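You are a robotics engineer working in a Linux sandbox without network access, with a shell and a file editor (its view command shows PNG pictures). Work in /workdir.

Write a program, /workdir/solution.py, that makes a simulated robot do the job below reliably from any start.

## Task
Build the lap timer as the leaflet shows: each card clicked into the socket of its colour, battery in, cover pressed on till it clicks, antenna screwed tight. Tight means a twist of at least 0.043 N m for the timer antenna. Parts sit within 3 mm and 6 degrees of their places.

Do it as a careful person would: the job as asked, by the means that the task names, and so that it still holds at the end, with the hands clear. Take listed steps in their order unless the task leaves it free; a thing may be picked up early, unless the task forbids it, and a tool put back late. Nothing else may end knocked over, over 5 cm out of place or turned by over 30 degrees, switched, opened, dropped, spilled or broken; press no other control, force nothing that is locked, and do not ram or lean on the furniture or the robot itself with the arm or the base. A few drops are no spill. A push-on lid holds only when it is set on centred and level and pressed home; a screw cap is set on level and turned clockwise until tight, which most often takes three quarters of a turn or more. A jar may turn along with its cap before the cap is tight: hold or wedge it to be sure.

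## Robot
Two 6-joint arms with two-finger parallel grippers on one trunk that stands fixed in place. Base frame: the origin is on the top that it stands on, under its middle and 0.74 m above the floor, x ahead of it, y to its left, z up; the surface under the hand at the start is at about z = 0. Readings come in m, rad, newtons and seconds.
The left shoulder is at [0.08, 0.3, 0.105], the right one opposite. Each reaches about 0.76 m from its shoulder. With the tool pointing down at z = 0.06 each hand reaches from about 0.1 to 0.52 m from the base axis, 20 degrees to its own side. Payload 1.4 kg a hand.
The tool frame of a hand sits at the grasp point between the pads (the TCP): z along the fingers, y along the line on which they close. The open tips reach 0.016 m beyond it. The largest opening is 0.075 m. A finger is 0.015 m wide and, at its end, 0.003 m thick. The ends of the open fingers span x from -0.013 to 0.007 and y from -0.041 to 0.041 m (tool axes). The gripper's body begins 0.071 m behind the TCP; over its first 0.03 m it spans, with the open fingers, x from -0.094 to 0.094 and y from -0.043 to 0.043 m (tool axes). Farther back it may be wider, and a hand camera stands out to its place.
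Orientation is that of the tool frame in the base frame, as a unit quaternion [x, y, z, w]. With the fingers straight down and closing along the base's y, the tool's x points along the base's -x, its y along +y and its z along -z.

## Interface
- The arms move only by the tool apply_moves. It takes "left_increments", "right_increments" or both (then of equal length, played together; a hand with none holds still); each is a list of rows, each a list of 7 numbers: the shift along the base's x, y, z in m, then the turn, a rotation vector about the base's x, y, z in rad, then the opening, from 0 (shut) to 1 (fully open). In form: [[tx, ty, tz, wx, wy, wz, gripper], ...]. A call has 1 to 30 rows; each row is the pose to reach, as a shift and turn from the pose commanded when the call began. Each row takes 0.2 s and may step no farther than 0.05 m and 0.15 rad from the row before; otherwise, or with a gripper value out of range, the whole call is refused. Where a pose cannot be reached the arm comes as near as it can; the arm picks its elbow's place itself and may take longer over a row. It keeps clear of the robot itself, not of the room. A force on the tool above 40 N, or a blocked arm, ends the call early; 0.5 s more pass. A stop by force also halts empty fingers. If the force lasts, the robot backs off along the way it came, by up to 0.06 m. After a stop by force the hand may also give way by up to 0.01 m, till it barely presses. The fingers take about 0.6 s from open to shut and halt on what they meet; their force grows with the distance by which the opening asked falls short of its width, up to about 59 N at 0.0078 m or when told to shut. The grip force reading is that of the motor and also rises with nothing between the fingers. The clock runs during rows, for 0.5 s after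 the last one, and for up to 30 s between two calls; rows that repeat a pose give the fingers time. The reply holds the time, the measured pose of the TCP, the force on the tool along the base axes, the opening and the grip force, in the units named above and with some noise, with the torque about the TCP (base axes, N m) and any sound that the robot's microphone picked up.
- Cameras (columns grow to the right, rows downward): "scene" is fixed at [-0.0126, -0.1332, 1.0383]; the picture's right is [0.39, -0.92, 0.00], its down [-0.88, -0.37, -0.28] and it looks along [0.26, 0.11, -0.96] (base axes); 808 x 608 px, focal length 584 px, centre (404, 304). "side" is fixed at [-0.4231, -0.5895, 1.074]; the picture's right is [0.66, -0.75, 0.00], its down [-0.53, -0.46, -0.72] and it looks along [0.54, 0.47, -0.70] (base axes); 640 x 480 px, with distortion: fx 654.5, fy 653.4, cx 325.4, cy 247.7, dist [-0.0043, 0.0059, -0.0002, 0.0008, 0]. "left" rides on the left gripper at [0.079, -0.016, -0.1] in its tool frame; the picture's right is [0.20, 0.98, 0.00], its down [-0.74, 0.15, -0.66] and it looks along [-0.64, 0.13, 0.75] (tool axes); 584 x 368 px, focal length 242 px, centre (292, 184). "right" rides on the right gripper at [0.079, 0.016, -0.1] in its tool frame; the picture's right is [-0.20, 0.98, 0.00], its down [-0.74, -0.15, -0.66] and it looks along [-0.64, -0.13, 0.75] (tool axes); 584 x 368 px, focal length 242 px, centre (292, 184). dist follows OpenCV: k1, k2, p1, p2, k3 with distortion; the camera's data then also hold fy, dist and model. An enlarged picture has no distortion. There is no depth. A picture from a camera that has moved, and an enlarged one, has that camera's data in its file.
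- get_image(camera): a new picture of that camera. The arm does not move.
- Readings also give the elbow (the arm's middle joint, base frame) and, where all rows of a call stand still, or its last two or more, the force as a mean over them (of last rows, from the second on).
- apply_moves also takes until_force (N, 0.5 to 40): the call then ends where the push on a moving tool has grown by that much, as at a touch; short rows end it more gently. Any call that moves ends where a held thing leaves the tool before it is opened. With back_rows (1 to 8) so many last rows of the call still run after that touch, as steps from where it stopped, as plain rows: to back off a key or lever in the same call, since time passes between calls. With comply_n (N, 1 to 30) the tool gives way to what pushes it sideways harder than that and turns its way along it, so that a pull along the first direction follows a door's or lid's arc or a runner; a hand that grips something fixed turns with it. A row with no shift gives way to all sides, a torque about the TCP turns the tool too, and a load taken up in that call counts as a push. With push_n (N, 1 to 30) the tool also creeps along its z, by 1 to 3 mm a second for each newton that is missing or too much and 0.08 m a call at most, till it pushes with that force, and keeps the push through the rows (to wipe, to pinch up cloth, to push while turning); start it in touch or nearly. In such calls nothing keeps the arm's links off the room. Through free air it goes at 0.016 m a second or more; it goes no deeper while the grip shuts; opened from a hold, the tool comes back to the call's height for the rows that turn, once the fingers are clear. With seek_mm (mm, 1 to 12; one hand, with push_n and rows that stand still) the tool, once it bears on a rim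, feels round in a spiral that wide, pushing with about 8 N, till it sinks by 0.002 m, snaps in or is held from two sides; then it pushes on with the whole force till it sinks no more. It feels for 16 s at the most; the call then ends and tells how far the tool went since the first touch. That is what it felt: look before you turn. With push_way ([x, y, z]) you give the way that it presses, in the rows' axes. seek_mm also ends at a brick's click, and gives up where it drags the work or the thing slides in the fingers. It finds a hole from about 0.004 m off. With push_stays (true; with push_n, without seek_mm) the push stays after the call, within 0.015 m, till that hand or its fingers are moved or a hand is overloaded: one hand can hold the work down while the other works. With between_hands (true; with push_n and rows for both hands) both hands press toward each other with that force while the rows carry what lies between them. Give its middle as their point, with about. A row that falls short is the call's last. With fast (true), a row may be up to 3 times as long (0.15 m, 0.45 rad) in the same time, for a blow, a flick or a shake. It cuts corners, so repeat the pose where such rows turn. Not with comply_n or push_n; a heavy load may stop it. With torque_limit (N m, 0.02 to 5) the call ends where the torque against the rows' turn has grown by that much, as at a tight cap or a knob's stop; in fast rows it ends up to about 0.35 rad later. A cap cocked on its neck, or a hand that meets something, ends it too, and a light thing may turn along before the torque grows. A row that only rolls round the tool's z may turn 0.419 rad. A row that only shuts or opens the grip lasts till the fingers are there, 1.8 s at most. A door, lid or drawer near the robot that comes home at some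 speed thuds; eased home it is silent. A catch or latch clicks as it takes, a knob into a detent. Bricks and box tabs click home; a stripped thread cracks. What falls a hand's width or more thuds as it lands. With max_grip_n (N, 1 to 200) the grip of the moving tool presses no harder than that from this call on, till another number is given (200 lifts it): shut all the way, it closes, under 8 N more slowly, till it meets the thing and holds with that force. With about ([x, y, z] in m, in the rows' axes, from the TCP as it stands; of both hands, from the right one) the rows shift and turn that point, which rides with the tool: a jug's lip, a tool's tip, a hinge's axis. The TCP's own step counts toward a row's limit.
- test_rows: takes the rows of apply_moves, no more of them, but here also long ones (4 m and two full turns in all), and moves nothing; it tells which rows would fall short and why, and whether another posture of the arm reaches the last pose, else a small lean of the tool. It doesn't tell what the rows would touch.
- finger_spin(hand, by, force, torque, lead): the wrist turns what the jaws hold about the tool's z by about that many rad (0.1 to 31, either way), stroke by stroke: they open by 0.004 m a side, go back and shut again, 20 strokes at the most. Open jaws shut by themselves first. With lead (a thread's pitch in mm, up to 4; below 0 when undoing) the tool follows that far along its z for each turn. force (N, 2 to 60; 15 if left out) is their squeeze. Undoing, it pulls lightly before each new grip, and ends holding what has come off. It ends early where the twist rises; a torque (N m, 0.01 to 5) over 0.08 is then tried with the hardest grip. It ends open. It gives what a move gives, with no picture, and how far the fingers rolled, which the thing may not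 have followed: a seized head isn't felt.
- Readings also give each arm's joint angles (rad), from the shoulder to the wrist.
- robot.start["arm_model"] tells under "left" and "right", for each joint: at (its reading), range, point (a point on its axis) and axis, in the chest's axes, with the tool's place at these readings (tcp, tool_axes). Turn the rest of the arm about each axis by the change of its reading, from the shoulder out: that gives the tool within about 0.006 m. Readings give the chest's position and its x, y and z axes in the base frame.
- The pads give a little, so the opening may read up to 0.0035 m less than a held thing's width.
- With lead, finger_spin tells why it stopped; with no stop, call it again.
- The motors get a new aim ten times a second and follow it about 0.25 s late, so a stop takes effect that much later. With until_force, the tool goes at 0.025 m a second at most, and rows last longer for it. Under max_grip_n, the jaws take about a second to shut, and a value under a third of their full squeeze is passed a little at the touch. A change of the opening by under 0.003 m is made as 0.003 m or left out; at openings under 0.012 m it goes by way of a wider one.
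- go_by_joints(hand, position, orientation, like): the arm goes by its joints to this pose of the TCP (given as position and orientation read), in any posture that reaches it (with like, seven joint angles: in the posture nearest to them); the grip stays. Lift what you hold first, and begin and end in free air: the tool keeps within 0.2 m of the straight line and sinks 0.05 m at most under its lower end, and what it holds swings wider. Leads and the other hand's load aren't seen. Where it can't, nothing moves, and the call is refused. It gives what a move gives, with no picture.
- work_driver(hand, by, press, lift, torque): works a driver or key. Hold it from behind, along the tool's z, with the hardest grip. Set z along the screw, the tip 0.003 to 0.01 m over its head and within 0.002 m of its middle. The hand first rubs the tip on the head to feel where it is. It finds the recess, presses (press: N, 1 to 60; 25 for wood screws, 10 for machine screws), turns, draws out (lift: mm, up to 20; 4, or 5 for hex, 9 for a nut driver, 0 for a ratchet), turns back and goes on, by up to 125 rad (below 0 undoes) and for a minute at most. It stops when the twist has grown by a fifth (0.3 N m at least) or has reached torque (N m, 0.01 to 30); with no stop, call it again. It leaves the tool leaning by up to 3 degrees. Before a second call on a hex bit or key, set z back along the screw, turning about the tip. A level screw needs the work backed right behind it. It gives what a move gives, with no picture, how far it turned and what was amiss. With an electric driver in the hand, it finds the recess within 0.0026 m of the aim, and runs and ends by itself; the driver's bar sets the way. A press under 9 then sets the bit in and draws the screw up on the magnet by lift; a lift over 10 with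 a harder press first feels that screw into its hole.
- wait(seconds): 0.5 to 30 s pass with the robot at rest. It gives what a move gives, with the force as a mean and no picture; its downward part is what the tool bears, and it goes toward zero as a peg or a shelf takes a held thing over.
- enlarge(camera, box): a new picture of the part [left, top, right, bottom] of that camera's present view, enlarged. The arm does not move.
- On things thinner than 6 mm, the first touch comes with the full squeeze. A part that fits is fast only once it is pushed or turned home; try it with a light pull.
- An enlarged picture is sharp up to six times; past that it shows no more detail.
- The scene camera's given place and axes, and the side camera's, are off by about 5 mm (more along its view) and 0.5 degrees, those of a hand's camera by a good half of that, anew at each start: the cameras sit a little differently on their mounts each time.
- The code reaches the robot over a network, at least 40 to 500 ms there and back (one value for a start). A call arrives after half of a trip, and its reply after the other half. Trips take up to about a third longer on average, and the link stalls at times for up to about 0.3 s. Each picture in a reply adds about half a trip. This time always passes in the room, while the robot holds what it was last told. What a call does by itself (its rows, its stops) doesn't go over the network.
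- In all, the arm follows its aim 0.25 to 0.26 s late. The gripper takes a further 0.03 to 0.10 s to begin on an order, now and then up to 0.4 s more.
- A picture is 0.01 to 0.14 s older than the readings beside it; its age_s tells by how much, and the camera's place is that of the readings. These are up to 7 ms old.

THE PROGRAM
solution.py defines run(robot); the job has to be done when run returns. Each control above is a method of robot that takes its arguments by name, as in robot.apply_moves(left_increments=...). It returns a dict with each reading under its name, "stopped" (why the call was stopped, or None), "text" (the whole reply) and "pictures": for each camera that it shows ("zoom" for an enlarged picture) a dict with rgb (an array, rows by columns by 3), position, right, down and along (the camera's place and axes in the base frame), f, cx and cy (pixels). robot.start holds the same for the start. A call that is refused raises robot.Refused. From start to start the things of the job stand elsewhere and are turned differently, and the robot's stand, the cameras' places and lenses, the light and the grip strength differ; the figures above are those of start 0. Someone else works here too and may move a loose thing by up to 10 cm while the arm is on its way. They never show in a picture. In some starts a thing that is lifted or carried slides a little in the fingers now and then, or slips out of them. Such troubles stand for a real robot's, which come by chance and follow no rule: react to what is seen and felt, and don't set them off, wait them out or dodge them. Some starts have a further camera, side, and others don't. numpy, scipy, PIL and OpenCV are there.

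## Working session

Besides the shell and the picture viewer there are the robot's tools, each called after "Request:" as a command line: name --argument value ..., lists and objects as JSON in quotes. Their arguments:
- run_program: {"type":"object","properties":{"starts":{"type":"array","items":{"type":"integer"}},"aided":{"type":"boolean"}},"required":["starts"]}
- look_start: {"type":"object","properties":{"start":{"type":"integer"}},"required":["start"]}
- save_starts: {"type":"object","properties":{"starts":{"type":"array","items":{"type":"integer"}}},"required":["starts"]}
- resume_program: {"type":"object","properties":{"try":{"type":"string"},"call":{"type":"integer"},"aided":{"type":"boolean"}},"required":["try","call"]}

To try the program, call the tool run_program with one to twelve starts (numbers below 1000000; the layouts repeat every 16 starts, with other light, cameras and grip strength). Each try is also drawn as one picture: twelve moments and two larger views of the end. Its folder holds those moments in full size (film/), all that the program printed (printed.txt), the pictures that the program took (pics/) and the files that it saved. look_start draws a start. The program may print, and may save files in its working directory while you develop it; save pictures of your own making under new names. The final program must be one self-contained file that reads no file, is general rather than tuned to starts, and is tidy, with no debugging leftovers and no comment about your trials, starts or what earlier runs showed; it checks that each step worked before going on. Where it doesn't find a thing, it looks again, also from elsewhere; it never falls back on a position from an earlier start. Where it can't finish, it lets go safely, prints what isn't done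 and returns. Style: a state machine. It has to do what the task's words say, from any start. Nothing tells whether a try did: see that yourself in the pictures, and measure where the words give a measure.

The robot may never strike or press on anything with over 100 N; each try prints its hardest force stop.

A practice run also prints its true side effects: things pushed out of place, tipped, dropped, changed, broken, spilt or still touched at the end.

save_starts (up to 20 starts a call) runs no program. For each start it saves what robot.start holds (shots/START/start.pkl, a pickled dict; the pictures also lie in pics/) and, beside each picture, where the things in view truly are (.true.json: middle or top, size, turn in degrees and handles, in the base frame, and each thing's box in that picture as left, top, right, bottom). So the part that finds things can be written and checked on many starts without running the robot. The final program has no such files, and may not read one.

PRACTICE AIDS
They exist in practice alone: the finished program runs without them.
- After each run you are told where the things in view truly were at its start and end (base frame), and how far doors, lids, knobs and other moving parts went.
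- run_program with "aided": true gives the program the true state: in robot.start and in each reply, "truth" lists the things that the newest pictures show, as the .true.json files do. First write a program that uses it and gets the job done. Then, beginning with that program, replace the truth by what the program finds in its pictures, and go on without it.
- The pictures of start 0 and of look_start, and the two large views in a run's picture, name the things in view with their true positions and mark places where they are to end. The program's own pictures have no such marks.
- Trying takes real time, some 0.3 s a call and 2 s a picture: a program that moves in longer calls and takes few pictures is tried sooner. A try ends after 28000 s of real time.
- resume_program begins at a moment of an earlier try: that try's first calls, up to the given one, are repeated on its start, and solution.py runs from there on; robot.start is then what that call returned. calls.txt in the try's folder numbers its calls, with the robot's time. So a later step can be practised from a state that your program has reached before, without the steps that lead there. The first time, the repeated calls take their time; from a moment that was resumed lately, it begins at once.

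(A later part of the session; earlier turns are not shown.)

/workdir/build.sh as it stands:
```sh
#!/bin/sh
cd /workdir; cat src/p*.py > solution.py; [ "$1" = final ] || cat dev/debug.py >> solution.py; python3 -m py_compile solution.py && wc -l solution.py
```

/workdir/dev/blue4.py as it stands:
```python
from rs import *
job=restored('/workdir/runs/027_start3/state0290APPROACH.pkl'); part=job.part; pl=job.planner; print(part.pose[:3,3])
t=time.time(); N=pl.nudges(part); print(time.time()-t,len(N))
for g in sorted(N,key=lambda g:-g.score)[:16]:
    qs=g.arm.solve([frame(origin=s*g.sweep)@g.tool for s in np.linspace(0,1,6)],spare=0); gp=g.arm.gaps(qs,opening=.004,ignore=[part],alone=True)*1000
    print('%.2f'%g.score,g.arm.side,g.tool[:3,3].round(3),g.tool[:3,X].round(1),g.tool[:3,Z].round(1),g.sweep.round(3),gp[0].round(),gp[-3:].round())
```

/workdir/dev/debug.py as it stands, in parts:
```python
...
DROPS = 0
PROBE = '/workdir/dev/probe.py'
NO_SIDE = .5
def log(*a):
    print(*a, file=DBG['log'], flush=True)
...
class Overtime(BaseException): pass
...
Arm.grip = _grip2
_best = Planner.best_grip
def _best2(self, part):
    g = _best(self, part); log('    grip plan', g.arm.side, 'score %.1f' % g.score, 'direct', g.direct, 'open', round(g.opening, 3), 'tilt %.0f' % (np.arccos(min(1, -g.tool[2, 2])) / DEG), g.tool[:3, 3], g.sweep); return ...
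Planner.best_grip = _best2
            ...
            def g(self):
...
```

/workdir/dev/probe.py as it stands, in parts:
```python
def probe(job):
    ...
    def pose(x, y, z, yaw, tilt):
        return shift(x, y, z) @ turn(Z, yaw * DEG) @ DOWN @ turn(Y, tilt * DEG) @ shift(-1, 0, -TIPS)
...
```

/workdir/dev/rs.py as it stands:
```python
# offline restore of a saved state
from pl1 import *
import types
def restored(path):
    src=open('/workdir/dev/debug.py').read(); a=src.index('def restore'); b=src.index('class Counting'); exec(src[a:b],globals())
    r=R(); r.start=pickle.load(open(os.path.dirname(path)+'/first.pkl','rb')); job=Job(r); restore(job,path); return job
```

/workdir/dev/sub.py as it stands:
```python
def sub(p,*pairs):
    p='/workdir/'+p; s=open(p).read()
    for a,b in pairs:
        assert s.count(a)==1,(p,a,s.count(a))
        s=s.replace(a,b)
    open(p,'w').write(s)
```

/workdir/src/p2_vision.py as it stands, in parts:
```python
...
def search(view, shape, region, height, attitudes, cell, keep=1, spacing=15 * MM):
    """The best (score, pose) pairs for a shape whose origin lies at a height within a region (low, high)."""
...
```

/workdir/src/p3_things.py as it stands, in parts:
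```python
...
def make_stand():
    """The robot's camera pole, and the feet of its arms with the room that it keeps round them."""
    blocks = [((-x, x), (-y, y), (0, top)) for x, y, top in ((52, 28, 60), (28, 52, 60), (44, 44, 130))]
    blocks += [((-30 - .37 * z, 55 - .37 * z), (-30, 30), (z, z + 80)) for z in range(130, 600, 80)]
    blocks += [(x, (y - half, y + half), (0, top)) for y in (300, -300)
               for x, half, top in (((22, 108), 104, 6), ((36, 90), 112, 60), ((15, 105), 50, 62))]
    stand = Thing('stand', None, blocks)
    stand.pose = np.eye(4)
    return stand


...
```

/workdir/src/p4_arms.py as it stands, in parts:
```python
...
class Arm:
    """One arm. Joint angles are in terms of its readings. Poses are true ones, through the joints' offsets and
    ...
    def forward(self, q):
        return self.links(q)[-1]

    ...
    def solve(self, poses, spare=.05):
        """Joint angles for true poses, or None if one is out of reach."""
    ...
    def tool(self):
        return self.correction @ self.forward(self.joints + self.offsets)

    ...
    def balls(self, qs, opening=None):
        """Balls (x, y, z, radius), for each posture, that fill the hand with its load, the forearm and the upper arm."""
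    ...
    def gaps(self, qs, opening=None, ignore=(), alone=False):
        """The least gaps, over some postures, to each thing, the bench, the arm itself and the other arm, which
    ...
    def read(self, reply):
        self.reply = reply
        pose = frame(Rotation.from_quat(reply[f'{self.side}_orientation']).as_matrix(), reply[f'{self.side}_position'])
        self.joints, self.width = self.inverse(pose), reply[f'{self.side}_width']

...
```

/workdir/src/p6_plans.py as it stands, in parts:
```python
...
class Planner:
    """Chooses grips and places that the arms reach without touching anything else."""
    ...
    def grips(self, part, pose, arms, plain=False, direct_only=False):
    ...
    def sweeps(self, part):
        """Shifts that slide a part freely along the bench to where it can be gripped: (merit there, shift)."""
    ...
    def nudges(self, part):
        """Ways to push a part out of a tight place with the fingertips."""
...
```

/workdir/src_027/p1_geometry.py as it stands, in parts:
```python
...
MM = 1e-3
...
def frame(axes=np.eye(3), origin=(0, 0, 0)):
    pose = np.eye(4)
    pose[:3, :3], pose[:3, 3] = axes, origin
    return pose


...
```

```bash
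cd /workdir; cut -c1-170 runs/031_start3/log.txt | sed "s/the arm would meet the robot's body/BODY/; s/another posture.*//; s/no clear post.*/NCP/"
```

```text
offsets [-0.004  0.002 -0.013 -0.007 -0.013  0.061] [-0.004  0.017  0.002 -0.01   0.013 -0.019] [-3.7  3.1 -6.   0.2 -0.5  0.1] [-5.8  1.9  1.3 -0.3 -0.4 -0.1] card [0.04
right at [0.102 0.129 0.08 ] [-1.    -0.004 -0.004]
right yaw 0 tilt 0 x 0 z 4 no IK
right yaw 0 tilt 0 x 0 z 30 no IK
right yaw 0 tilt 0 x 40 z 4 no IK
right yaw 0 tilt 0 x 40 z 30 no IK
right yaw 0 tilt 0 x 70 z 4 no IK
right yaw 0 tilt 0 x 70 z 30 no IK
right yaw 0 tilt 25 x 0 z 4 no IK
right yaw 0 tilt 25 x 0 z 30 no IK
right yaw 0 tilt 25 x 40 z 4 no IK
right yaw 0 tilt 25 x 40 z 30 no IK
right yaw 0 tilt 25 x 70 z 4 no IK
right yaw 0 tilt 25 x 70 z 30 no IK
right yaw 0 tilt -25 x 0 z 4 no IK
right yaw 0 tilt -25 x 0 z 30 no IK
right yaw 0 tilt -25 x 40 z 4 no IK
right yaw 0 tilt -25 x 40 z 30 no IK
right yaw 0 tilt -25 x 70 z 4 no IK
right yaw 0 tilt -25 x 70 z 30 no IK
right yaw 30 tilt -20 x 0 z 4 no IK
right yaw 30 tilt -20 x 0 z 30 no IK
right yaw 30 tilt -20 x 40 z 4 lead 2 first bad [9] 16 [ 36. 164.  19.] row 12: BODY; short by 0.006 m and 0.0 rad; NCP
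right yaw 30 tilt -20 x 40 z 30 no IK
right yaw 30 tilt -20 x 70 z 4 lead 3 first bad [10] 15 [ 66. 168.  19.] row 14: BODY; short by 0.004 m and 0.0 rad; NCP
right yaw 30 tilt -20 x 70 z 30 no IK
right yaw 60 tilt -20 x 0 z 4 lead 4 first bad [15] 10 [ -2. 186.  19.] row 20: BODY; short by 0.003 m and 0.0 rad; NCP
right yaw 60 tilt -20 x 0 z 30 lead 4 first bad [24] 1 [ -2. 222.  45.] row 29: BODY; short by 0.003 m and 0.0 rad; NCP
right yaw 60 tilt -20 x 40 z 4 lead 5 first bad [9] 16 [ 38. 162.  19.] row 15: BODY; short by 0.006 m and 0.0 rad; NCP
right yaw 60 tilt -20 x 40 z 30 lead 5 first bad [12] 13 [ 38. 174.  45.] row 18: BODY; short by 0.005 m and 0.0 rad; NCP
right yaw 60 tilt -20 x 70 z 4 lead 5 first bad [0] 22 [ 68. 126.  19.] row 6: BODY; short by 0.005 m and 0.105 rad; NCP
right yaw 60 tilt -20 x 70 z 30 lead 5 first bad [11] 14 [ 68. 170.  45.] row 17: BODY; short by 0.004 m and 0.0 rad; NCP
right yaw 180 tilt 0 x 0 z 4 no IK
right yaw 180 tilt 0 x 0 z 30 no IK
right yaw 180 tilt 0 x 40 z 4 no IK
right yaw 180 tilt 0 x 40 z 30 no IK
right yaw 180 tilt 0 x 70 z 4 no IK
right yaw 180 tilt 0 x 70 z 30 no IK
right yaw 180 tilt -25 x 0 z 4 no IK
right yaw 180 tilt -25 x 0 z 30 no IK
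right yaw 180 tilt -25 x 40 z 4 no IK
right yaw 180 tilt -25 x 40 z 30 no IK
right yaw 180 tilt -25 x 70 z 4 no IK
right yaw 180 tilt -25 x 70 z 30 no IK
right yaw 150 tilt -20 x 0 z 4 lead 15 first bad [] 0  
right yaw 150 tilt -20 x 0 z 30 no IK
right yaw 150 tilt -20 x 40 z 4 lead 15 first bad [11] 4 [ 44. 172.  19.] row 27: BODY; short by 0.004 m and 0.0 rad; NCP
right yaw 150 tilt -20 x 40 z 30 no IK
right yaw 150 tilt -20 x 70 z 4 lead 16 first bad [9] 5 [ 74. 164.  19.] row 26: BODY; short by 0.006 m and 0.0 rad; NCP
right yaw 150 tilt -20 x 70 z 30 no IK
right yaw 120 tilt -20 x 0 z 4 lead 11 first bad [-5] 20  row 7: BODY; short by 0.008 m and 0.157 rad; another postur
right yaw 120 tilt -20 x 0 z 30 lead 11 first bad [-5] 16  row 7: BODY; short by 0.006 m and 0.157 rad; another postur
right yaw 120 tilt -20 x 40 z 4 lead 12 first bad [9] 9 [ 42. 162.  19.] row 22: BODY; short by 0.006 m and 0.0 rad; NCP
right yaw 120 tilt -20 x 40 z 30 lead 12 first bad [12] 6 [ 42. 174.  45.] row 25: BODY; short by 0.005 m and 0.0 rad; NCP
right yaw 120 tilt -20 x 70 z 4 lead 12 first bad [8] 10 [ 72. 158.  19.] row 21: BODY; short by 0.006 m and 0.0 rad; NCP
right yaw 120 tilt -20 x 70 z 30 lead 12 first bad [11] 7 [ 72. 170.  45.] row 24: BODY; short by 0.005 m and 0.0 rad; NCP
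left at [0.091 0.13  0.078] [-1.     0.006 -0.002]
left yaw 0 tilt 0 x 0 z 4 lead 3 first bad [10] 15 [  1. 170.  20.] row 14: BODY; short by 0.005 m and 0.0 rad; NCP
left yaw 0 tilt 0 x 0 z 30 lead 3 first bad [16] 9 [  1. 194.  46.] row 20: BODY; short by 0.006 m and 0.0 rad; NCP
left yaw 0 tilt 0 x 40 z 4 lead 1 first bad [11] 14 [ 41. 174.  20.] row 13: BODY; short by 0.007 m and 0.0 rad; NCP
left yaw 0 tilt 0 x 40 z 30 lead 1 first bad [12] 13 [ 41. 178.  46.] row 14: BODY; short by 0.003 m and 0.0 rad; NCP
left yaw 0 tilt 0 x 70 z 4 lead 1 first bad [10] 15 [ 71. 170.  20.] row 12: BODY; short by 0.005 m and 0.0 rad; NCP
left yaw 0 tilt 0 x 70 z 30 lead 0 first bad [13] 12 [ 71. 182.  46.] row 14: BODY; short by 0.007 m and 0.0 rad; NCP
left yaw 0 tilt 25 x 0 z 4 lead 2 first bad [7] 18 [  8. 158.  18.] row 10: BODY; short by 0.004 m and 0.0 rad; NCP
left yaw 0 tilt 25 x 0 z 30 lead 2 first bad [10] 15 [  8. 170.  44.] row 13: BODY; short by 0.005 m and 0.0 rad; NCP
left yaw 0 tilt 25 x 40 z 4 lead 2 first bad [10] 15 [ 48. 170.  18.] row 13: BODY; short by 0.007 m and 0.0 rad; NCP
left yaw 0 tilt 25 x 40 z 30 lead 2 first bad [12] 13 [ 48. 178.  44.] row 15: BODY; short by 0.006 m and 0.0 rad; NCP
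left yaw 0 tilt 25 x 70 z 4 lead 2 first bad [12] 13 [ 78. 178.  18.] row 15: BODY; short by 0.004 m and 0.0 rad; NCP
left yaw 0 tilt 25 x 70 z 30 lead 2 first bad [13] 12 [ 78. 182.  44.] row 16: BODY; short by 0.003 m and 0.0 rad; NCP
left yaw 0 tilt -25 x 0 z 4 no IK
left yaw 0 tilt -25 x 0 z 30 no IK
left yaw 0 tilt -25 x 40 z 4 no IK
left yaw 0 tilt -25 x 40 z 30 no IK
left yaw 0 tilt -25 x 70 z 4 lead 3 first bad [10] 15 [ 64. 170.  19.] row 14: BODY; short by 0.005 m and 0.0 rad; NCP
left yaw 0 tilt -25 x 70 z 30 lead 3 first bad [12] 13 [ 64. 178.  45.] row 16: BODY; short by 0.003 m and 0.0 rad; NCP
left yaw 180 tilt 0 x 0 z 4 lead 14 first bad [-6] 22  row 9: BODY; short by 0.007 m and 0.244 rad; another postur
left yaw 180 tilt 0 x 0 z 30 lead 14 first bad [-6] 7  row 9: BODY; short by 0.002 m and 0.122 rad; another postur
left yaw 180 tilt 0 x 40 z 4 lead 15 first bad [-8] 23  row 8: BODY; short by 0.002 m and 0.14 rad; NCP
left yaw 180 tilt 0 x 40 z 30 lead 15 first bad [-8] 23  row 8: BODY; short by 0.0 m and 0.07 rad; NCP
left yaw 180 tilt 0 x 70 z 4 lead 16 first bad [-9] 23  row 8: BODY; short by 0.003 m and 0.14 rad; NCP
left yaw 180 tilt 0 x 70 z 30 lead 16 first bad [-9] 23  row 8: BODY; short by 0.001 m and 0.105 rad; NCP
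left yaw 180 tilt 25 x 0 z 4 lead 12 first bad [-6] 24  row 7: BODY; short by 0.006 m and 0.262 rad; another postur
left yaw 180 tilt 25 x 0 z 30 lead 12 first bad [-6] 24  row 7: BODY; short by 0.004 m and 0.227 rad; another postur
left yaw 180 tilt 25 x 40 z 4 lead 13 first bad [-6] 23  row 8: BODY; short by 0.003 m and 0.175 rad; NCP
left yaw 180 tilt 25 x 40 z 30 lead 13 first bad [-6] 23  row 8: BODY; short by 0.001 m and 0.122 rad; NCP
left yaw 180 tilt 25 x 70 z 4 lead 14 first bad [-7] 23  row 8: BODY; short by 0.003 m and 0.157 rad; NCP
left yaw 180 tilt 25 x 70 z 30 lead 14 first bad [-7] 23  row 8: BODY; short by 0.001 m and 0.14 rad; NCP
left yaw 180 tilt -25 x 0 z 4 lead 17 first bad [-9] 22  row 9: BODY; short by 0.005 m and 0.175 rad; NCP
left yaw 180 tilt -25 x 0 z 30 lead 17 first bad [-9] 22  row 9: BODY; short by 0.002 m and 0.122 rad; another postur
left yaw 180 tilt -25 x 40 z 4 lead 18 first bad [-11] 23  row 8: BODY; short by 0.001 m and 0.052 rad; NCP
left yaw 180 tilt -25 x 40 z 30 lead 18 first bad [-10] 22  row 9: BODY; short by 0.002 m and 0.157 rad; NCP
left yaw 180 tilt -25 x 70 z 4 no IK
left yaw 180 tilt -25 x 70 z 30 no IK
left yaw -90 tilt 0 x 0 z 4 lead 5 first bad [0] 25 [  0. 129.  20.] row 6: BODY; short by 0.019 m and 0.297 rad; NCP
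left yaw -90 tilt 0 x 0 z 30 lead 5 first bad [0] 23 [  0. 129.  46.] row 6: BODY; short by 0.014 m and 0.244 rad; another postur
left yaw -90 tilt 0 x 40 z 4 lead 7 first bad [6] 17 [ 40. 153.  20.] row 14: BODY; short by 0.005 m and 0.0 rad; NCP
left yaw -90 tilt 0 x 40 z 30 lead 7 first bad [10] 13 [ 40. 169.  46.] row 18: BODY; short by 0.006 m and 0.0 rad; NCP
left yaw -90 tilt 0 x 70 z 4 lead 8 first bad [3] 19 [ 70. 141.  20.] row 12: BODY; short by 0.007 m and 0.0 rad; NCP
left yaw -90 tilt 0 x 70 z 30 lead 8 first bad [5] 17 [ 70. 149.  46.] row 14: BODY; short by 0.006 m and 0.0 rad; NCP
left yaw -90 tilt 25 x 0 z 4 lead 6 first bad [-2] 26  row 5: BODY; short by 0.004 m and 0.052 rad; NCP
left yaw -90 tilt 25 x 0 z 30 lead 6 first bad [-1] 25  row 6: BODY; short by 0.014 m and 0.244 rad; NCP
left yaw -90 tilt 25 x 40 z 4 lead 7 first bad [-1] 24  row 7: BODY; short by 0.005 m and 0.087 rad; NCP
left yaw -90 tilt 25 x 40 z 30 lead 7 first bad [-1] 24  row 7: BODY; short by 0.003 m and 0.087 rad; NCP
left yaw -90 tilt 25 x 70 z 4 lead 7 first bad [0] 20 [ 70. 122.  18.] row 8: BODY; short by 0.005 m and 0.105 rad; NCP
left yaw -90 tilt 25 x 70 z 30 lead 7 first bad [0] 12 [ 70. 122.  44.] row 8: BODY; short by 0.002 m and 0.052 rad; NCP
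left yaw -90 tilt -25 x 0 z 4 lead 5 first bad [13] 12 [ -0. 188.  19.] row 19: BODY; short by 0.007 m and 0.0 rad; NCP
left yaw -90 tilt -25 x 0 z 30 lead 5 first bad [14] 11 [ -0. 192.  45.] row 20: BODY; short by 0.003 m and 0.0 rad; NCP
left yaw -90 tilt -25 x 40 z 4 lead 6 first bad [-1] 25  row 6: BODY; short by 0.002 m and 0.052 rad; NCP
left yaw -90 tilt -25 x 40 z 30 lead 6 first bad [0] 24 [ 40. 136.  45.] row 7: BODY; short by 0.007 m and 0.244 rad; NCP
left yaw -90 tilt -25 x 70 z 4 lead 8 first bad [-2] 24  row 7: BODY; short by 0.003 m and 0.105 rad; NCP
left yaw -90 tilt -25 x 70 z 30 lead 8 first bad [-1] 23  row 8: BODY; short by 0.004 m and 0.192 rad; NCP
end real 147
```

```bash
cd /workdir/dev; cat > body.py <<'E'
from rs import *
from scipy.optimize import minimize
job=restored('/workdir/runs/027_start3/state0290APPROACH.pkl')
for a in job.arms: a.offsets=np.zeros(6); a.correction=np.eye(4)
D=pickle.load(open('/workdir/runs/031_start3/probe.pkl','rb'))
rows=[]
for d in D:
    if d['rows'] and d['rows'][0]>0:
        a=job.left if d['side']=='left' else job.right; k=d['rows'][0]
        m=re.search(r'short by ([\d.]+)',d['text']); short=float(m[1])
        q=d['qs'][k]+(d['qs'][k-1]-d['qs'][k])*.5
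        hand=a.balls(q,opening=d['opening'])[0][0]; T=a.forward(q)
        rows.append((a.side,T,hand))
def dist(balls,blocks):
    lo,hi=blocks[...,0],blocks[...,1]; o=np.maximum(lo[:,None]-balls[:,:3],balls[:,:3]-hi[:,None])
    return np.linalg.norm(np.maximum(o,0),axis=-1)+np.minimum(o.max(-1),0)-balls[:,3]
if __name__=='__main__':
  B=np.array([((24,96),(200,400),(0,4)),((24,96),(255,345),(0,130))],float)*MM
  P=np.array([((-52,52),(-28,28),(0,60)),((-28,28),(-52,52),(0,60)),((-44,44),(-44,44),(0,130))])*MM
  for s,T,h in rows:
    d=dist(h,B); p=dist(h,P)
    print(s,(T[:3,3]*1000).round(),T[:3,X].round(2),'plate %.0f'%(d[0].min()*1000),(h[d[0].argmin(),:3]*1000).round(),'column %.0f'%(d[1].min()*1000),(h[d[1].argmin()]*1000).round(),'pole %.0f'%(p.min()*1000))
E
OMP_NUM_THREADS=1 python3 body.py
```

```text
right [ 36. 162.  19.] [-0.81 -0.47 -0.34] plate 29 [ 43. 170.  11.] column 29 [ 59. 204. 126.  22.] pole 56
right [ 66. 166.  19.] [-0.81 -0.47 -0.34] plate 25 [ 73. 174.  11.] column 25 [ 89. 208. 126.  22.] pole 52
right [ -2. 184.  19.] [-0.47 -0.81 -0.34] plate 20 [  6. 191.  11.] column 14 [ -3. 232. 126.  22.] pole 32
right [ -2. 220.  45.] [-0.47 -0.81 -0.34] plate 33 [  4. 224.  32.] column 1 [ 18. 256. 152.  22.] pole 63
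right [ 38. 160.  19.] [-0.47 -0.81 -0.34] plate 28 [ 40. 171.  11.] column 25 [ 37. 208. 126.  22.] pole -4
right [ 38. 172.  45.] [-0.47 -0.81 -0.34] plate 33 [ 39. 182.  33.] column 19 [ 37. 220. 152.  22.] pole 8
right [ 68. 168.  45.] [-0.47 -0.81 -0.34] plate 35 [ 69. 178.  33.] column 23 [ 67. 216. 152.  22.] pole 4
right [ 44. 170.  19.] [ 0.81 -0.47 -0.34] plate 21 [ 38. 177.   7.] column 21 [ 21. 212. 126.  22.] pole 74
right [ 74. 162.  19.] [ 0.81 -0.47 -0.34] plate 29 [ 67. 170.  11.] column 29 [ 51. 204. 126.  22.] pole 72
right [ 42. 160.  19.] [ 0.47 -0.81 -0.34] plate 28 [ 40. 171.  11.] column 25 [ 43. 208. 126.  22.] pole 24
right [ 42. 172.  45.] [ 0.47 -0.81 -0.34] plate 33 [ 41. 182.  33.] column 19 [ 43. 220. 152.  22.] pole 26
right [ 72. 156.  19.] [ 0.47 -0.81 -0.34] plate 32 [ 70. 168.  16.] column 29 [ 73. 204. 126.  22.] pole 52
right [ 72. 168.  45.] [ 0.47 -0.81 -0.34] plate 35 [ 71. 178.  33.] column 23 [ 73. 216. 152.  22.] pole 54
left [  1. 168.  20.] [-1.  0. -0.] plate 30 [ 13. 172.  17.] column 40 [ 76. 193. 106.  22.] pole 77
left [  1. 192.  46.] [-1.  0. -0.] plate 32 [  5. 196.  32.] column 16 [ 76. 217. 132.  22.] pole 101
left [ 41. 172.  20.] [-1.  0. -0.] plate 23 [ 35. 176.   9.] column 36 [ 86. 197. 106.  22.] pole 82
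left [ 41. 176.  46.] [-1.  0. -0.] plate 33 [ 42. 180.  32.] column 32 [ 86. 201. 132.  22.] pole 86
left [ 71. 168.  20.] [-1.  0. -0.] plate 27 [ 78. 172.   9.] column 40 [ 86. 193. 106.  22.] pole 86
left [ 71. 180.  46.] [-1.  0. -0.] plate 31 [ 76. 184.  32.] column 28 [ 86. 205. 132.  22.] pole 97
left [  8. 156.  18.] [-0.91 -0.    0.42] plate 37 [ 47. 164.  26.] column 52 [ 85. 181.  77.  22.] pole 66
left [  8. 168.  44.] [-0.91 -0.    0.42] plate 40 [ 13. 172.  34.] column 40 [ 85. 193. 103.  22.] pole 78
left [ 48. 168.  18.] [-0.91 -0.    0.42] plate 26 [ 58. 172.  10.] column 40 [ 98. 193.  90.  22.] pole 88
left [ 48. 176.  44.] [-0.91 -0.    0.42] plate 31 [ 46. 180.  29.] column 32 [ 98. 201. 116.  22.] pole 98
left [ 78. 176.  18.] [-0.91 -0.    0.42] plate 18 [ 83. 180.   8.] column 41 [128. 201.  90.  22.] pole 96
left [ 78. 180.  44.] [-0.91 -0.    0.42] plate 28 [ 76. 184.  29.] column 37 [128. 205. 116.  22.] pole 108
left [ 64. 168.  19.] [-0.91  0.   -0.42] plate 27 [ 63. 172.   6.] column 40 [ 41. 193. 103.  22.] pole 77
left [ 64. 176.  45.] [-0.91  0.   -0.42] plate 31 [ 65. 180.  29.] column 32 [ 41. 201. 129.  22.] pole 85
left [ 40. 151.  20.] [-0.  1. -0.] plate 42 [ 43. 157.   6.] column -10 [ 24. 243. 126.  22.] pole 10
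left [ 40. 167.  46.] [-0.  1.  0.] plate 37 [ 43. 173.  32.] column 0 [ 24. 259. 152.  22.] pole 26
left [ 70. 139.  20.] [-0.  1. -0.] plate 54 [ 74. 145.   6.] column 2 [ 54. 231. 126.  22.] pole -2
left [ 70. 147.  46.] [-0.  1.  0.] plate 53 [ 74. 153.  32.] column 5 [ 54. 239. 152.  22.] pole 6
left [ -0. 186.  19.] [-0.    0.91 -0.42] plate 22 [  4. 190.  14.] column 15 [ -5. 251. 108.  14.] pole 88
left [ -0. 190.  45.] [-0.    0.91 -0.42] plate 33 [  3. 189.  29.] column 15 [ -5. 255. 134.  14.] pole 95
```

```bash
cd /workdir/dev; cat > body2.py <<'E'
from body import *
rows=[r for r in rows if r[1][1,0]<.95]
def model(p):
    return np.array([((60-p[0],60+p[0]),(p[1],400),(0,p[2])),((60-p[3],60+p[3]),(p[4],400),(0,p[5]))])*MM
for margin in (0,10,20):
  best=None
  for seed in range(6):
    rng=np.random.default_rng(seed)
    p0=np.array([56-margin,177+margin,20,50-margin,185+margin,50])+rng.normal(0,5,6)
    f=lambda p:[dist(h,model(p)).min()*1000-margin for s,T,h in rows]
    r=least_squares(f,p0,loss='soft_l1',f_scale=2,diff_step=.01)
    if best is None or r.cost<best.cost: best=r
  print(margin,best.x.round(),best.cost,np.round(best.fun))
E
OMP_NUM_THREADS=1 python3 body2.py
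```

```text
0 [ 53. 181.  29.  32. 189.  59.] 47.340820083934595 [ 1. -1. -4.  3. -1. -1.  2. -4.  1. -1. -1.  1.  2.  3. -1.  0.  2.  3. -0. -2.  1. -2. -1. -5. -2. -0.  0. -1.  2.]
10 [ 42. 199.  30.  11. 197.  55.] 26.89032852320655 [-0.  0. -3.  2. -2. -0.  1.  0. -0.  1.  1. -0.  1.  2. -0. -2.  2.  2. -2. -2.  1. -2. -1.  0.  0. -1.  1. -2.  5.]
20 [ 34. 207.  27.   8. 206.  51.] 26.595640607645628 [-0.  0. -2.  0. -2. -0.  1.  1. -0.  1.  1. -0.  0.  2.  1. -3.  2.  1. -2. -2.  1. -2. -1. -0. -0. -0.  1. -2.  6.]
```

```bash
cd /workdir; python3 - <<'E'
exec(open('dev/sub.py').read())
sub('src/p3_things.py',("(((22, 108), 104, 6), ((36, 90), 112, 60), ((15, 105), 50, 62))","(((9, 111), 119, 28), ((30, 90), 111, 58), ((15, 105), 50, 62))"))
E
./build.sh; cd dev; OMP_NUM_THREADS=1 python3 blue4.py;  OMP_NUM_THREADS=1 python3 - <<'E'
from rs import *
job=restored('/workdir/runs/027_start3/state0290APPROACH.pkl'); part=job.part; pl=job.planner
for m,s in pl.sweeps(part): print(round(m,1),s.round(3))
print([(g.score,g.arm.side,g.tool[:3,3].round(3)) for g in pl.grips(part,part.pose,job.arms)])
E
```

```text
2024 solution.py
[0.0412 0.171  0.0055]
11.355694055557251 30
-0.58 left [0.014 0.165 0.019] [ 1.  -0.2 -0. ] [ 0.   0.3 -1. ] [ 0.104 -0.017  0.   ] 10.0 [  7.  49. 189.]
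-0.90 left [0.014 0.165 0.019] [ 1.  -0.2 -0. ] [ 0.   0.3 -1. ] [ 0.069 -0.011  0.   ] 10.0 [  7.  49. 189.]
-0.93 left [0.013 0.165 0.019] [ 0.9  0.4 -0. ] [-0.1  0.2 -1. ] [ 0.104 -0.017  0.   ] 9.0 [  7.  43. 175.]
-0.97 left [0.011 0.17  0.02 ] [-1.   0.2 -0. ] [ 0. -0. -1.] [ 0.104 -0.017  0.   ] 5.0 [  8.  22. 253.]
-1.00 left [0.01  0.167 0.019] [0.9 0.3 0.3] [ 0.2  0.1 -1. ] [ 0.104 -0.017  0.   ] 8.0 [  7.  24. 201.]
-1.01 left [0.014 0.169 0.02 ] [ 1.  -0.2 -0. ] [-0.  0. -1.] [ 0.104 -0.017  0.   ] 5.0 [  8.  22. 252.]
-1.06 left [0.011 0.166 0.019] [-0.8  0.6 -0. ] [ 0.2  0.2 -1. ] [ 0.104 -0.017  0.   ] 8.0 [  7.  48. 175.]
-1.16 left [0.013 0.169 0.02 ] [ 0.9  0.4 -0. ] [-0. -0. -1.] [ 0.104 -0.017  0.   ] 5.0 [  8.  16. 230.]
-1.19 left [0.011 0.17  0.02 ] [-1.   0.2 -0.3] [ 0.3 -0.  -1. ] [ 0.104 -0.017  0.   ] 5.0 [  7.  22. 248.]
-1.20 left [0.009 0.17  0.019] [-1.   0.2  0.3] [-0.3  0.  -1. ] [ 0.104 -0.017  0.   ] 5.0 [  7.  23. 254.]
-1.20 left [0.008 0.168 0.019] [-0.7  0.6  0.3] [-0.2  0.2 -1. ] [ 0.104 -0.017  0.   ] 6.0 [  7.  46. 204.]
-1.26 left [0.013 0.165 0.019] [ 0.9  0.4 -0. ] [-0.1  0.2 -1. ] [ 0.069 -0.011  0.   ] 9.0 [  7.  43. 175.]
-1.30 left [0.011 0.17  0.02 ] [-1.   0.2 -0. ] [ 0. -0. -1.] [ 0.069 -0.011  0.   ] 5.0 [  8.  22. 253.]
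-1.30 left [0.01 0.17 0.02] [-0.8  0.6 -0. ] [ 0. -0. -1.] [ 0.104 -0.017  0.   ] 4.0 [  8.  24. 230.]
-1.32 left [0.01  0.167 0.019] [0.9 0.3 0.3] [ 0.2  0.1 -1. ] [ 0.069 -0.011  0.   ] 8.0 [  7.  24. 201.]
-1.34 left [0.014 0.169 0.02 ] [ 1.  -0.2 -0. ] [-0.  0. -1.] [ 0.069 -0.011  0.   ] 5.0 [  8.  22. 252.]
6.3 [ 0.069 -0.011  0.   ]
8.9 [ 0.104 -0.017  0.   ]
8.9 [-0.006 -0.035  0.   ]
9.2 [-0.011 -0.069  0.   ]
8.3 [ 0.02  -0.028  0.   ]
10.0 [ 0.041 -0.057  0.   ]
10.0 [ 0.061 -0.085  0.   ]
[]
```

```bash
cd /workdir; grep "fit#" runs/029_start3/log.txt | cut -c1-150 | head -8; cd dev; cat > blue5.py <<'E'
from rs import *
def dist(balls,blocks):
    lo,hi=blocks[...,0],blocks[...,1]; o=np.maximum(lo[:,None]-balls[:,:3],balls[:,:3]-hi[:,None])
    return np.linalg.norm(np.maximum(o,0),axis=-1)+np.minimum(o.max(-1),0)-balls[:,3]
B=np.array([((26,94),(207,400),(0,27)),((52,68),(206,400),(0,51))])*MM
job=restored('/workdir/runs/027_start3/state0290APPROACH.pkl'); part=job.part; pl=job.planner; print(part.pose[:3,3])
for a in job.arms: a.correction=a.stand
N=pl.nudges(part)
for g in sorted(N,key=lambda g:-g.score)[:24]:
    a=g.arm; qs=a.solve([frame(origin=s*g.sweep)@g.tool for s in np.linspace(0,1,21)],spare=0); gp=a.gaps(qs,opening=.004,ignore=[part],alone=True)*1000
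    o,c=a.offsets,a.correction; a.offsets,a.correction=np.zeros(6),np.eye(4)
    h=a.balls(qs,opening=.004)[0].reshape(-1,4); nom=a.forward(qs[0]); a.offsets,a.correction=o,c
    print('%.2f'%g.score,a.side,g.tool[:3,3].round(3),(nom[:3,3]-g.tool[:3,3]).round(3),g.tool[:3,X].round(1),g.tool[:3,Z].round(1),g.sweep.round(3),gp[0].round(),'nominal',(dist(h,B).min()*1000-20).round())
E
OMP_NUM_THREADS=1 python3 blue5.py
```

```text
      fit#0 [3] blue card q 0.99 n 134 moved [-0.7 -0.4 -1.8 -2.8  2.   6. ] at [ 38.4 169.8   3.7] 0.0s
      fit#1 [4] blue card q 1.00 n 156 moved [-0.8 -0.1  2.5 -0.4  0.3  6.1] at [ 42.4 171.1   8. ] 0.1s
      fit#2 [5] blue card q 1.00 n 156 moved [ 0.4 -0.5 -0.9  1.3  0.2  6.6] at [ 41.5 170.5   4.6] 0.0s
      fit#3 [6] blue card q 0.86 n 134 moved [ 0.1 -0.   0.8 -0.4  0.3  5.8] at [ 40.3 172.    6.3] 0.1s
      fit#4 [8] blue card q 0.83 n 113 moved [-1.4 -1.6 -8.9  0.5  0.3  5.8] at [ 39.2 169.8  -3.4] 1.1s
      fit#5 [9] blue card q 0.95 n 148 moved [ 0.3 -0.3 -0.4 -6.4  1.8  5.7] at [ 39.4 168.7   5.1] 0.1s
      fit#6 [10] blue card q 1.00 n 156 moved [-0.3 -0.6  0.3  0.9  0.4  6.6] at [ 41.8 171.6   5.8] 0.1s
      fit#7 [11] blue card q 0.80 n 108 moved [-0.5  0.5 -0.1 -0.2  1.1  5.9] at [ 39.9 171.6   5.4] 1.0s
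[0.0412 0.171  0.0055]
-0.58 left [0.014 0.165 0.019] [ 0.008 -0.001  0.004] [ 1.  -0.2 -0. ] [ 0.   0.3 -1. ] [ 0.104 -0.017  0.   ] 10.0 nominal 14.0
-0.90 left [0.014 0.165 0.019] [ 0.008 -0.001  0.004] [ 1.  -0.2 -0. ] [ 0.   0.3 -1. ] [ 0.069 -0.011  0.   ] 10.0 nominal 14.0
-0.93 left [0.013 0.165 0.019] [ 0.009 -0.     0.004] [ 0.9  0.4 -0. ] [-0.1  0.2 -1. ] [ 0.104 -0.017  0.   ] 9.0 nominal 12.0
-0.97 left [0.011 0.17  0.02 ] [0.007 0.005 0.002] [-1.   0.2 -0. ] [ 0. -0. -1.] [ 0.104 -0.017  0.   ] 5.0 nominal 0.0
-1.00 left [0.01  0.167 0.019] [ 0.01  -0.002  0.005] [0.9 0.3 0.3] [ 0.2  0.1 -1. ] [ 0.104 -0.017  0.   ] 8.0 nominal 13.0
-1.01 left [0.014 0.169 0.02 ] [ 0.008 -0.002  0.003] [ 1.  -0.2 -0. ] [-0.  0. -1.] [ 0.104 -0.017  0.   ] 5.0 nominal 3.0
-1.06 left [0.011 0.166 0.019] [0.009 0.005 0.005] [-0.8  0.6 -0. ] [ 0.2  0.2 -1. ] [ 0.104 -0.017  0.   ] 8.0 nominal 6.0
-1.16 left [0.013 0.169 0.02 ] [ 0.009 -0.001  0.004] [ 0.9  0.4 -0. ] [-0. -0. -1.] [ 0.104 -0.017  0.   ] 5.0 nominal 7.0
-1.19 left [0.011 0.17  0.02 ] [0.008 0.004 0.003] [-1.   0.2 -0.3] [ 0.3 -0.  -1. ] [ 0.104 -0.017  0.   ] 5.0 nominal -0.0
-1.20 left [0.009 0.17  0.019] [0.005 0.006 0.003] [-1.   0.2  0.3] [-0.3  0.  -1. ] [ 0.104 -0.017  0.   ] 5.0 nominal -1.0
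-1.20 left [0.008 0.168 0.019] [0.007 0.005 0.004] [-0.7  0.6  0.3] [-0.2  0.2 -1. ] [ 0.104 -0.017  0.   ] 6.0 nominal 6.0
-1.26 left [0.013 0.165 0.019] [ 0.009 -0.     0.004] [ 0.9  0.4 -0. ] [-0.1  0.2 -1. ] [ 0.069 -0.011  0.   ] 9.0 nominal 12.0
-1.30 left [0.011 0.17  0.02 ] [0.007 0.005 0.002] [-1.   0.2 -0. ] [ 0. -0. -1.] [ 0.069 -0.011  0.   ] 5.0 nominal 0.0
-1.30 left [0.01 0.17 0.02] [0.008 0.005 0.003] [-0.8  0.6 -0. ] [ 0. -0. -1.] [ 0.104 -0.017  0.   ] 4.0 nominal 2.0
-1.32 left [0.01  0.167 0.019] [ 0.01  -0.002  0.005] [0.9 0.3 0.3] [ 0.2  0.1 -1. ] [ 0.069 -0.011  0.   ] 8.0 nominal 13.0
-1.34 left [0.014 0.169 0.02 ] [ 0.008 -0.002  0.003] [ 1.  -0.2 -0. ] [-0.  0. -1.] [ 0.069 -0.011  0.   ] 5.0 nominal 3.0
-1.36 left [0.001 0.167 0.017] [0.006 0.006 0.005] [-0.7  0.5  0.5] [-0.4  0.3 -0.9] [ 0.104 -0.017  0.   ] 7.0 nominal 6.0
-1.38 left [0.011 0.166 0.019] [0.009 0.005 0.005] [-0.8  0.6 -0. ] [ 0.2  0.2 -1. ] [ 0.069 -0.011  0.   ] 8.0 nominal 6.0
-1.43 left [0.014 0.171 0.019] [ 0.009 -0.001  0.004] [ 0.9  0.4 -0. ] [-0.1  0.2 -1. ] [ 0.104 -0.017  0.   ] 3.0 nominal 6.0
-1.49 left [0.013 0.169 0.02 ] [ 0.009 -0.001  0.004] [ 0.9  0.4 -0. ] [-0. -0. -1.] [ 0.069 -0.011  0.   ] 5.0 nominal 7.0
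-1.50 left [0.011 0.173 0.019] [ 0.01  -0.002  0.005] [0.9 0.3 0.3] [ 0.2  0.1 -1. ] [ 0.104 -0.017  0.   ] 2.0 nominal 7.0
-1.52 left [0.011 0.17  0.02 ] [0.008 0.004 0.003] [-1.   0.2 -0.3] [ 0.3 -0.  -1. ] [ 0.069 -0.011  0.   ] 5.0 nominal -0.0
-1.52 left [0.009 0.17  0.019] [0.005 0.006 0.003] [-1.   0.2  0.3] [-0.3  0.  -1. ] [ 0.069 -0.011  0.   ] 5.0 nominal -1.0
-1.52 left [0.008 0.168 0.019] [0.007 0.005 0.004] [-0.7  0.6  0.3] [-0.2  0.2 -1. ] [ 0.069 -0.011  0.   ] 6.0 nominal 6.0
```

```bash
cd /workdir; python3 - <<'E'
exec(open('dev/sub.py').read())
sub('dev/debug.py',("PROBE = '/workdir/dev/probe.py'","PROBE = None"),
("_best = Planner.best_grip\n","""_meets = Arm.meets_body
def _meets2(self, qs, opening):
    r = _meets(self, qs, opening); t = self.forward(qs[3])
    if r: log('      refused', self.side, t[:3, 3], t[:3, X].round(1), t[:3, Z].round(1), self.forward(qs[-1])[:3, 3])
    return r
Arm.meets_body = _meets2
_best = Planner.best_grip
"""),
("g.tool[:3, 3], g.sweep)","g.tool[:3, 3], g.tool[:3, X].round(1), g.sweep)"))
E
./build.sh
```

```text
2030 solution.py
```

Request:
resume_program --try "027_start3" --call 290

```text
start 3: the program ran to its end; ended at 972 s after 186 calls; force stops 0; side effects: none; picture: runs/032_start3/film.png
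truly, at the start (base frame, m): timer battery middle [0.143, -0.039, 0.011], turned 80.0 degrees; red receiver card middle [0.354, 0.147, 0.006], turned 87.0 degrees; yellow receiver card middle [0.254, 0.461, 0.006], turned 6.0 degrees; green receiver card middle [0.344, 0.224, 0.012], turned 3.0 degrees; blue receiver card middle [0.044, 0.17, 0.006], turned 171.0 degrees; white controller card middle [0.381, 0.486, 0.006], turned 156.0 degrees; timer cover middle [0.322, 0.076, 0.019], turned -6.0 degrees; timer antenna middle [0.372, 0.397, 0.045], turned -89.0 degrees; card holder middle [0.374, 0.301, 0.007], turned -89.0 degrees; black thumb nut middle [0.275, -0.32, 0.11], turned -90.0 degrees; propeller guard middle [0.275, -0.238, 0.111], turned -90.0 degrees; spinner nut middle [0.275, -0.238, 0.086], turned -90.0 degrees; broken red propeller middle [0.284, -0.232, 0.071], turned -145.0 degrees; black thumb nut middle [0.275, -0.156, 0.11], turned -90.0 degrees; thrust rig leaflet middle [0.574, -0.37, 0.133], turned -90.0 degrees; lap timer leaflet middle [0.574, 0.2, 0.133], turned -90.0 degrees
truly, at the end (base frame, m): timer battery middle [0.143, -0.039, 0.011], turned 80.0 degrees; red receiver card middle [0.245, 0.358, 0.032], turned -91.0 degrees; yellow receiver card middle [0.245, 0.332, 0.032], turned -90.0 degrees; green receiver card middle [0.245, 0.306, 0.032], turned 90.0 degrees; blue receiver card middle [0.044, 0.17, 0.006], turned 171.0 degrees; white controller card middle [0.381, 0.486, 0.006], turned 156.0 degrees; timer cover middle [0.322, 0.076, 0.019], turned -6.0 degrees; timer antenna middle [0.372, 0.397, 0.045], turned -89.0 degrees; black thumb nut middle [0.275, -0.32, 0.11], turned -90.0 degrees; green test propeller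 middle [0.222, -0.545, 0.023], turned -90.0 degrees; propeller peg middle [0.222, -0.545, 0.013], turned -90.0 degrees; propeller guard middle [0.275, -0.238, 0.111], turned -90.0 degrees; spinner nut middle [0.275, -0.238, 0.086], turned -90.0 degrees; broken red propeller middle [0.284, -0.232, 0.071], turned -145.0 degrees; scrap tray middle [0.34, -0.56, 0.015], turned -90.0 degrees; black thumb nut middle [0.275, -0.156, 0.11], turned -90.0 degrees
Trying again, as there is no steady view of the blue card.
Trying again, as the left arm did not get where it should.
Trying again, as the left arm did not get where it should.
Trying again, as there is no steady view of the blue card.
Trying again, as there is no steady view of the blue card.
WATCHDOG
```

```bash
cd /workdir; grep -v "fit#" runs/032_start3/log.txt | sed "s/the arm would meet the robot's body/BODY/; s/another posture.*/AP/; s/no clear post.*/NCP/; s/left hand would fall short://" | cut -c1-200 | head -90
```

```text
APPROACH blue card call=290 t=0 real=1
    test 27  row 15 (row 15: joint 4, 6 at its end (1 is at the shoulder); short by 0.014 m and 3.351 rad; AP
    grip plan left score -0.6 direct None open 0.004 tilt 15 [0.014 0.165 0.019] [ 1.  -0.2 -0. ] [ 0.104 -0.017  0.   ]
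    test 9  row 3, 4, 5, 6, 7, 8, 9 (row 3: BODY; short by 0.023 m and 0.0 rad; AP
      refused left [0.019 0.163 0.023] [ 1.  -0.2 -0. ] [ 0.1  0.3 -1. ] [0.12  0.148 0.022]
    test 9  row 3, 4, 5, 6, 7, 8, 9 (row 3: BODY; short by 0.023 m and 0.0 rad; NCP
      refused left [0.019 0.163 0.023] [ 1.  -0.2 -0. ] [ 0.1  0.3 -1. ] [0.087 0.153 0.022]
    test 9  row 2, 3, 4, 5, 6, 7, 8, 9 (row 2: BODY; short by 0.01 m and 0.07 rad; NCP
      refused left [0.02  0.167 0.023] [ 1.  -0.2  0. ] [ 0.  0. -1.] [0.12  0.152 0.022]
    test 9  row 2, 3, 4, 5, 6, 7, 8, 9 (row 2: BODY; short by 0.004 m and 0.0 rad; AP
      refused left [0.02  0.169 0.023] [ 1.  -0.2 -0. ] [ 0.1  0.3 -1. ] [0.121 0.154 0.022]
    test 9  row 2, 3, 4, 5, 6, 7, 8, 9 (row 2: BODY; short by 0.01 m and 0.07 rad; NCP
      refused left [0.02  0.167 0.023] [ 1.  -0.2  0. ] [ 0.  0. -1.] [0.087 0.157 0.022]
    test 9  row 2, 3, 4, 5, 6, 7, 8, 9 (row 2: BODY; short by 0.004 m and 0.0 rad; NCP
      refused left [0.02  0.169 0.023] [ 1.  -0.2 -0. ] [ 0.1  0.3 -1. ] [0.088 0.159 0.022]
    test 10  row 4, 5, 6, 7, 8, 9, 10 (row 4: BODY; short by 0.022 m and 0.035 rad; AP
      refused left [0.02  0.164 0.023] [ 1.   0.3 -0. ] [-0.1  0.3 -1. ] [0.121 0.148 0.022]
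    test 25  row 8, 9, 10, 11, 12, 13, 14, 15, 16, 17, 18, 19, 20, 21, 22, 23, 24, 25 (row 8: BODY; short by 0.001 m and 0.087 rad; AP
    grip plan left score -1.0 direct None open 0.004 tilt 0 [0.01 0.17 0.02] [-1.   0.2 -0. ] [ 0.104 -0.017  0.   ]
    test 9  row 2, 3, 4, 5, 6, 7, 8, 9 (row 2: BODY; short by 0.013 m and 0.0 rad; AP
      refused left [0.016 0.173 0.022] [-1.   0.2 -0. ] [ 0.  0. -1.] [0.116 0.157 0.022]
    test 10  row 3, 4, 5, 6, 7, 8, 9, 10 (row 3: BODY; short by 0.013 m and 0.087 rad; AP
      refused left [0.018 0.172 0.022] [-0.9  0.2 -0.3] [ 0.3 -0.  -1. ] [0.118 0.157 0.021]
    test 9  row 2, 3, 4, 5, 6, 7, 8, 9 (row 2: BODY; short by 0.014 m and 0.105 rad; AP
      refused left [0.013 0.174 0.022] [-0.9  0.2  0.3] [-0.3  0.1 -1. ] [0.113 0.158 0.022]
    test 9  row 2, 3, 4, 5, 6, 7, 8, 9 (row 2: BODY; short by 0.013 m and 0.0 rad; NCP
      refused left [0.016 0.173 0.022] [-1.   0.2 -0. ] [ 0.  0. -1.] [0.083 0.163 0.022]
    test 10  row 3, 4, 5, 6, 7, 8, 9, 10 (row 3: BODY; short by 0.013 m and 0.087 rad; NCP
      refused left [0.018 0.172 0.022] [-0.9  0.2 -0.3] [ 0.3 -0.  -1. ] [0.085 0.163 0.021]
    test 9  row 2, 3, 4, 5, 6, 7, 8, 9 (row 2: BODY; short by 0.014 m and 0.105 rad; NCP
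      refused left [0.013 0.174 0.022] [-0.9  0.2  0.3] [-0.3  0.1 -1. ] [0.08  0.163 0.022]
    test 21  row 18, 19, 20, 21 (row 18: BODY; short by 0.008 m and 0.0 rad; AP
      refused left [0.019 0.163 0.024] [0.9 0.3 0.3] [ 0.3  0.1 -1. ] [0.12  0.149 0.023]
    test 10  row 3, 4, 5, 6, 7, 8, 9, 10 (row 3: BODY; short by 0.004 m and 0.052 rad; AP
      refused left [0.018 0.168 0.024] [-0.7  0.7  0. ] [ 0.2  0.2 -1. ] [0.119 0.153 0.023]
    test 22  row 10, 11, 12, 13, 14, 15, 16, 17, 18, 19, 20, 21, 22 (row 10: BODY; short by 0.004 m and 0.175 rad; AP
    grip plan left score -1.1 direct None open 0.004 tilt 0 [0.013 0.169 0.02 ] [ 0.9  0.4 -0. ] [ 0.104 -0.016  0.   ]
    test 9  row 6, 7, 8, 9 (row 6: BODY; short by 0.019 m and 0.0 rad; AP
      refused left [0.02  0.165 0.022] [1.  0.3 0. ] [ 0.  0. -1.] [0.12  0.149 0.021]
    test 9  row 6, 7, 8, 9 (row 6: BODY; short by 0.011 m and 0.0 rad; NCP
      refused left [0.02  0.165 0.022] [1.  0.3 0. ] [ 0.  0. -1.] [0.087 0.155 0.022]
    test 17  row 6, 7, 8, 9, 10, 11, 12, 13, 14, 15, 16, 17 (row 6: BODY; short by 0.002 m and 0.087 rad; AP
    grip plan left score -1.2 direct None open 0.004 tilt 15 [0.007 0.168 0.019] [-0.7  0.6  0.3] [ 0.104 -0.017  0.   ]
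    test 9  row 2, 3, 4, 5, 6, 7, 8, 9 (row 2: BODY; short by 0.013 m and 0.0 rad; AP
      refused left [0.013 0.172 0.023] [-0.7  0.7  0.3] [-0.2  0.2 -1. ] [0.114 0.156 0.023]
    test 9  row 2, 3, 4, 5, 6, 7, 8, 9 (row 2: BODY; short by 0.012 m and 0.087 rad; AP
      refused left [0.016 0.173 0.023] [-0.7  0.7  0. ] [ 0.  0. -1.] [0.117 0.157 0.023]
    test 9  row 2, 3, 4, 5, 6, 7, 8, 9 (row 2: BODY; short by 0.004 m and 0.017 rad; AP
      refused left [0.006 0.172 0.023] [-0.6  0.6  0.5] [-0.4  0.3 -0.9] [0.107 0.155 0.023]
    test 9  row 2, 3, 4, 5, 6, 7, 8, 9 (row 2: BODY; short by 0.013 m and 0.0 rad; AP
      refused left [0.013 0.172 0.023] [-0.7  0.7  0.3] [-0.2  0.2 -1. ] [0.08  0.161 0.023]
    test 9  row 2, 3, 4, 5, 6, 7, 8, 9 (row 2: BODY; short by 0.004 m and 0.017 rad; AP
      refused left [0.006 0.172 0.023] [-0.6  0.6  0.5] [-0.4  0.3 -0.9] [0.073 0.16  0.023]
    test 9  row 2, 3, 4, 5, 6, 7, 8, 9 (row 2: BODY; short by 0.015 m and 0.105 rad; AP
      refused left [0.007 0.178 0.023] [-0.6  0.6  0.5] [-0.4  0.3 -0.9] [0.108 0.16  0.023]
    test 9  row 2, 3, 4, 5, 6, 7, 8, 9 (row 2: BODY; short by 0.012 m and 0.087 rad; AP
      refused left [0.016 0.173 0.023] [-0.7  0.7  0. ] [ 0.  0. -1.] [0.083 0.163 0.023]
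    test 22  row 6, 7, 8, 9, 10, 11, 12, 13, 14, 15, 16, 17, 18, 19, 20, 21, 22 (row 6: BODY; short by 0.003 m and 0.122 rad; NCP
      refused left [0.022 0.167 0.023] [ 0.9 -0.2 -0.3] [-0.2  0.1 -1. ] [0.088 0.158 0.022]
    test 10  row 4, 5, 6, 7, 8 (row 4: BODY; short by 0.019 m and 0.0 rad; AP
      refused left [0.02  0.169 0.025] [-0.3  1.   0. ] [ 0.3  0.1 -1. ] [0.087 0.159 0.024]
    test 19  row 6, 7, 8, 9, 10, 11, 12, 13, 14, 15, 16, 17, 18, 19 (row 6: BODY; short by 0.003 m and 0.157 rad; NCP
      refused left [0.018 0.166 0.025] [ 0.9 -0.2  0.3] [ 0.3 -0.  -1. ] [0.086 0.157 0.023]
    test 19  row 12, 13, 14, 15, 16, 17, 18, 19 (row 12: BODY; short by 0.005 m and 0.14 rad; AP
      refused left [0.021 0.164 0.024] [ 1.   0.3 -0. ] [-0.1  0.3 -1. ] [0.121 0.149 0.023]
    test 16  row 13, 14, 15, 16 (row 13: BODY; short by 0.01 m and 0.0 rad; AP
      refused left [0.018 0.164 0.025] [0.9 0.3 0.3] [ 0.3  0.1 -1. ] [0.12  0.15  0.024]
    test 10  row 4, 5, 6, 7, 8, 9, 10 (row 4: BODY; short by 0.022 m and 0.017 rad; AP
      refused left [0.018 0.169 0.025] [-0.7  0.7  0. ] [ 0.2  0.2 -1. ] [0.119 0.154 0.024]
    test 19  row 12, 13, 14, 15, 16, 17, 18, 19 (row 12: BODY; short by 0.005 m and 0.14 rad; AP
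      refused left [0.021 0.164 0.024] [ 1.   0.3 -0. ] [-0.1  0.3 -1. ] [0.088 0.154 0.023]
    test 16  row 14, 15, 16 (row 14: BODY; short by 0.017 m and 0.0 rad; NCP
      refused left [0.018 0.164 0.025] [0.9 0.3 0.3] [ 0.3  0.1 -1. ] [0.086 0.155 0.024]
    test 10  row 4, 5, 6, 7, 8, 9, 10 (row 4: BODY; short by 0.022 m and 0.017 rad; AP
      refused left [0.018 0.169 0.025] [-0.7  0.7  0. ] [ 0.2  0.2 -1. ] [0.085 0.159 0.024]
    test 19  row 16, 17, 18, 19 (row 16: BODY; short by 0.021 m and 0.0 rad; AP
      refused left [0.022 0.17  0.024] [ 1.   0.3 -0. ] [-0.1  0.3 -1. ] [0.122 0.154 0.023]
    test 16  row 13, 14, 15, 16 (row 13: BODY; short by 0.018 m and 0.0 rad; NCP
      refused left [0.019 0.17  0.025] [0.9 0.3 0.3] [ 0.3  0.1 -1. ] [0.121 0.156 0.023]
    test 19  row 16, 17, 18, 19 (row 16: BODY; short by 0.012 m and 0.0 rad; NCP
      refused left [0.022 0.17  0.024] [ 1.   0.3 -0. ] [-0.1  0.3 -1. ] [0.089 0.16  0.023]
    test 16  row 13, 14, 15, 16 (row 13: BODY; short by 0.009 m and 0.0 rad; NCP
      refused left [0.019 0.17  0.025] [0.9 0.3 0.3] [ 0.3  0.1 -1. ] [0.087 0.161 0.024]
    test 12  row 4, 5, 6, 7, 8, 9, 10, 11, 12 (row 4: BODY; short by 0.004 m and 0.052 rad; AP
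    grip plan left score -1.0 direct None open 0.004 tilt 0 [0.011 0.17  0.02 ] [-1.   0.2 -0. ] [ 0.104 -0.016  0.   ]
  !! Trouble('there is no steady view of the blue card')
RECOVER blue card call=341 t=652 real=136
FIND blue card call=341 t=652 real=136
APPROACH blue card call=344 t=674 real=143
    test 26  row 20, 21, 22, 23 (row 20: BODY; short by 0.016 m and 0.0 rad; AP
```

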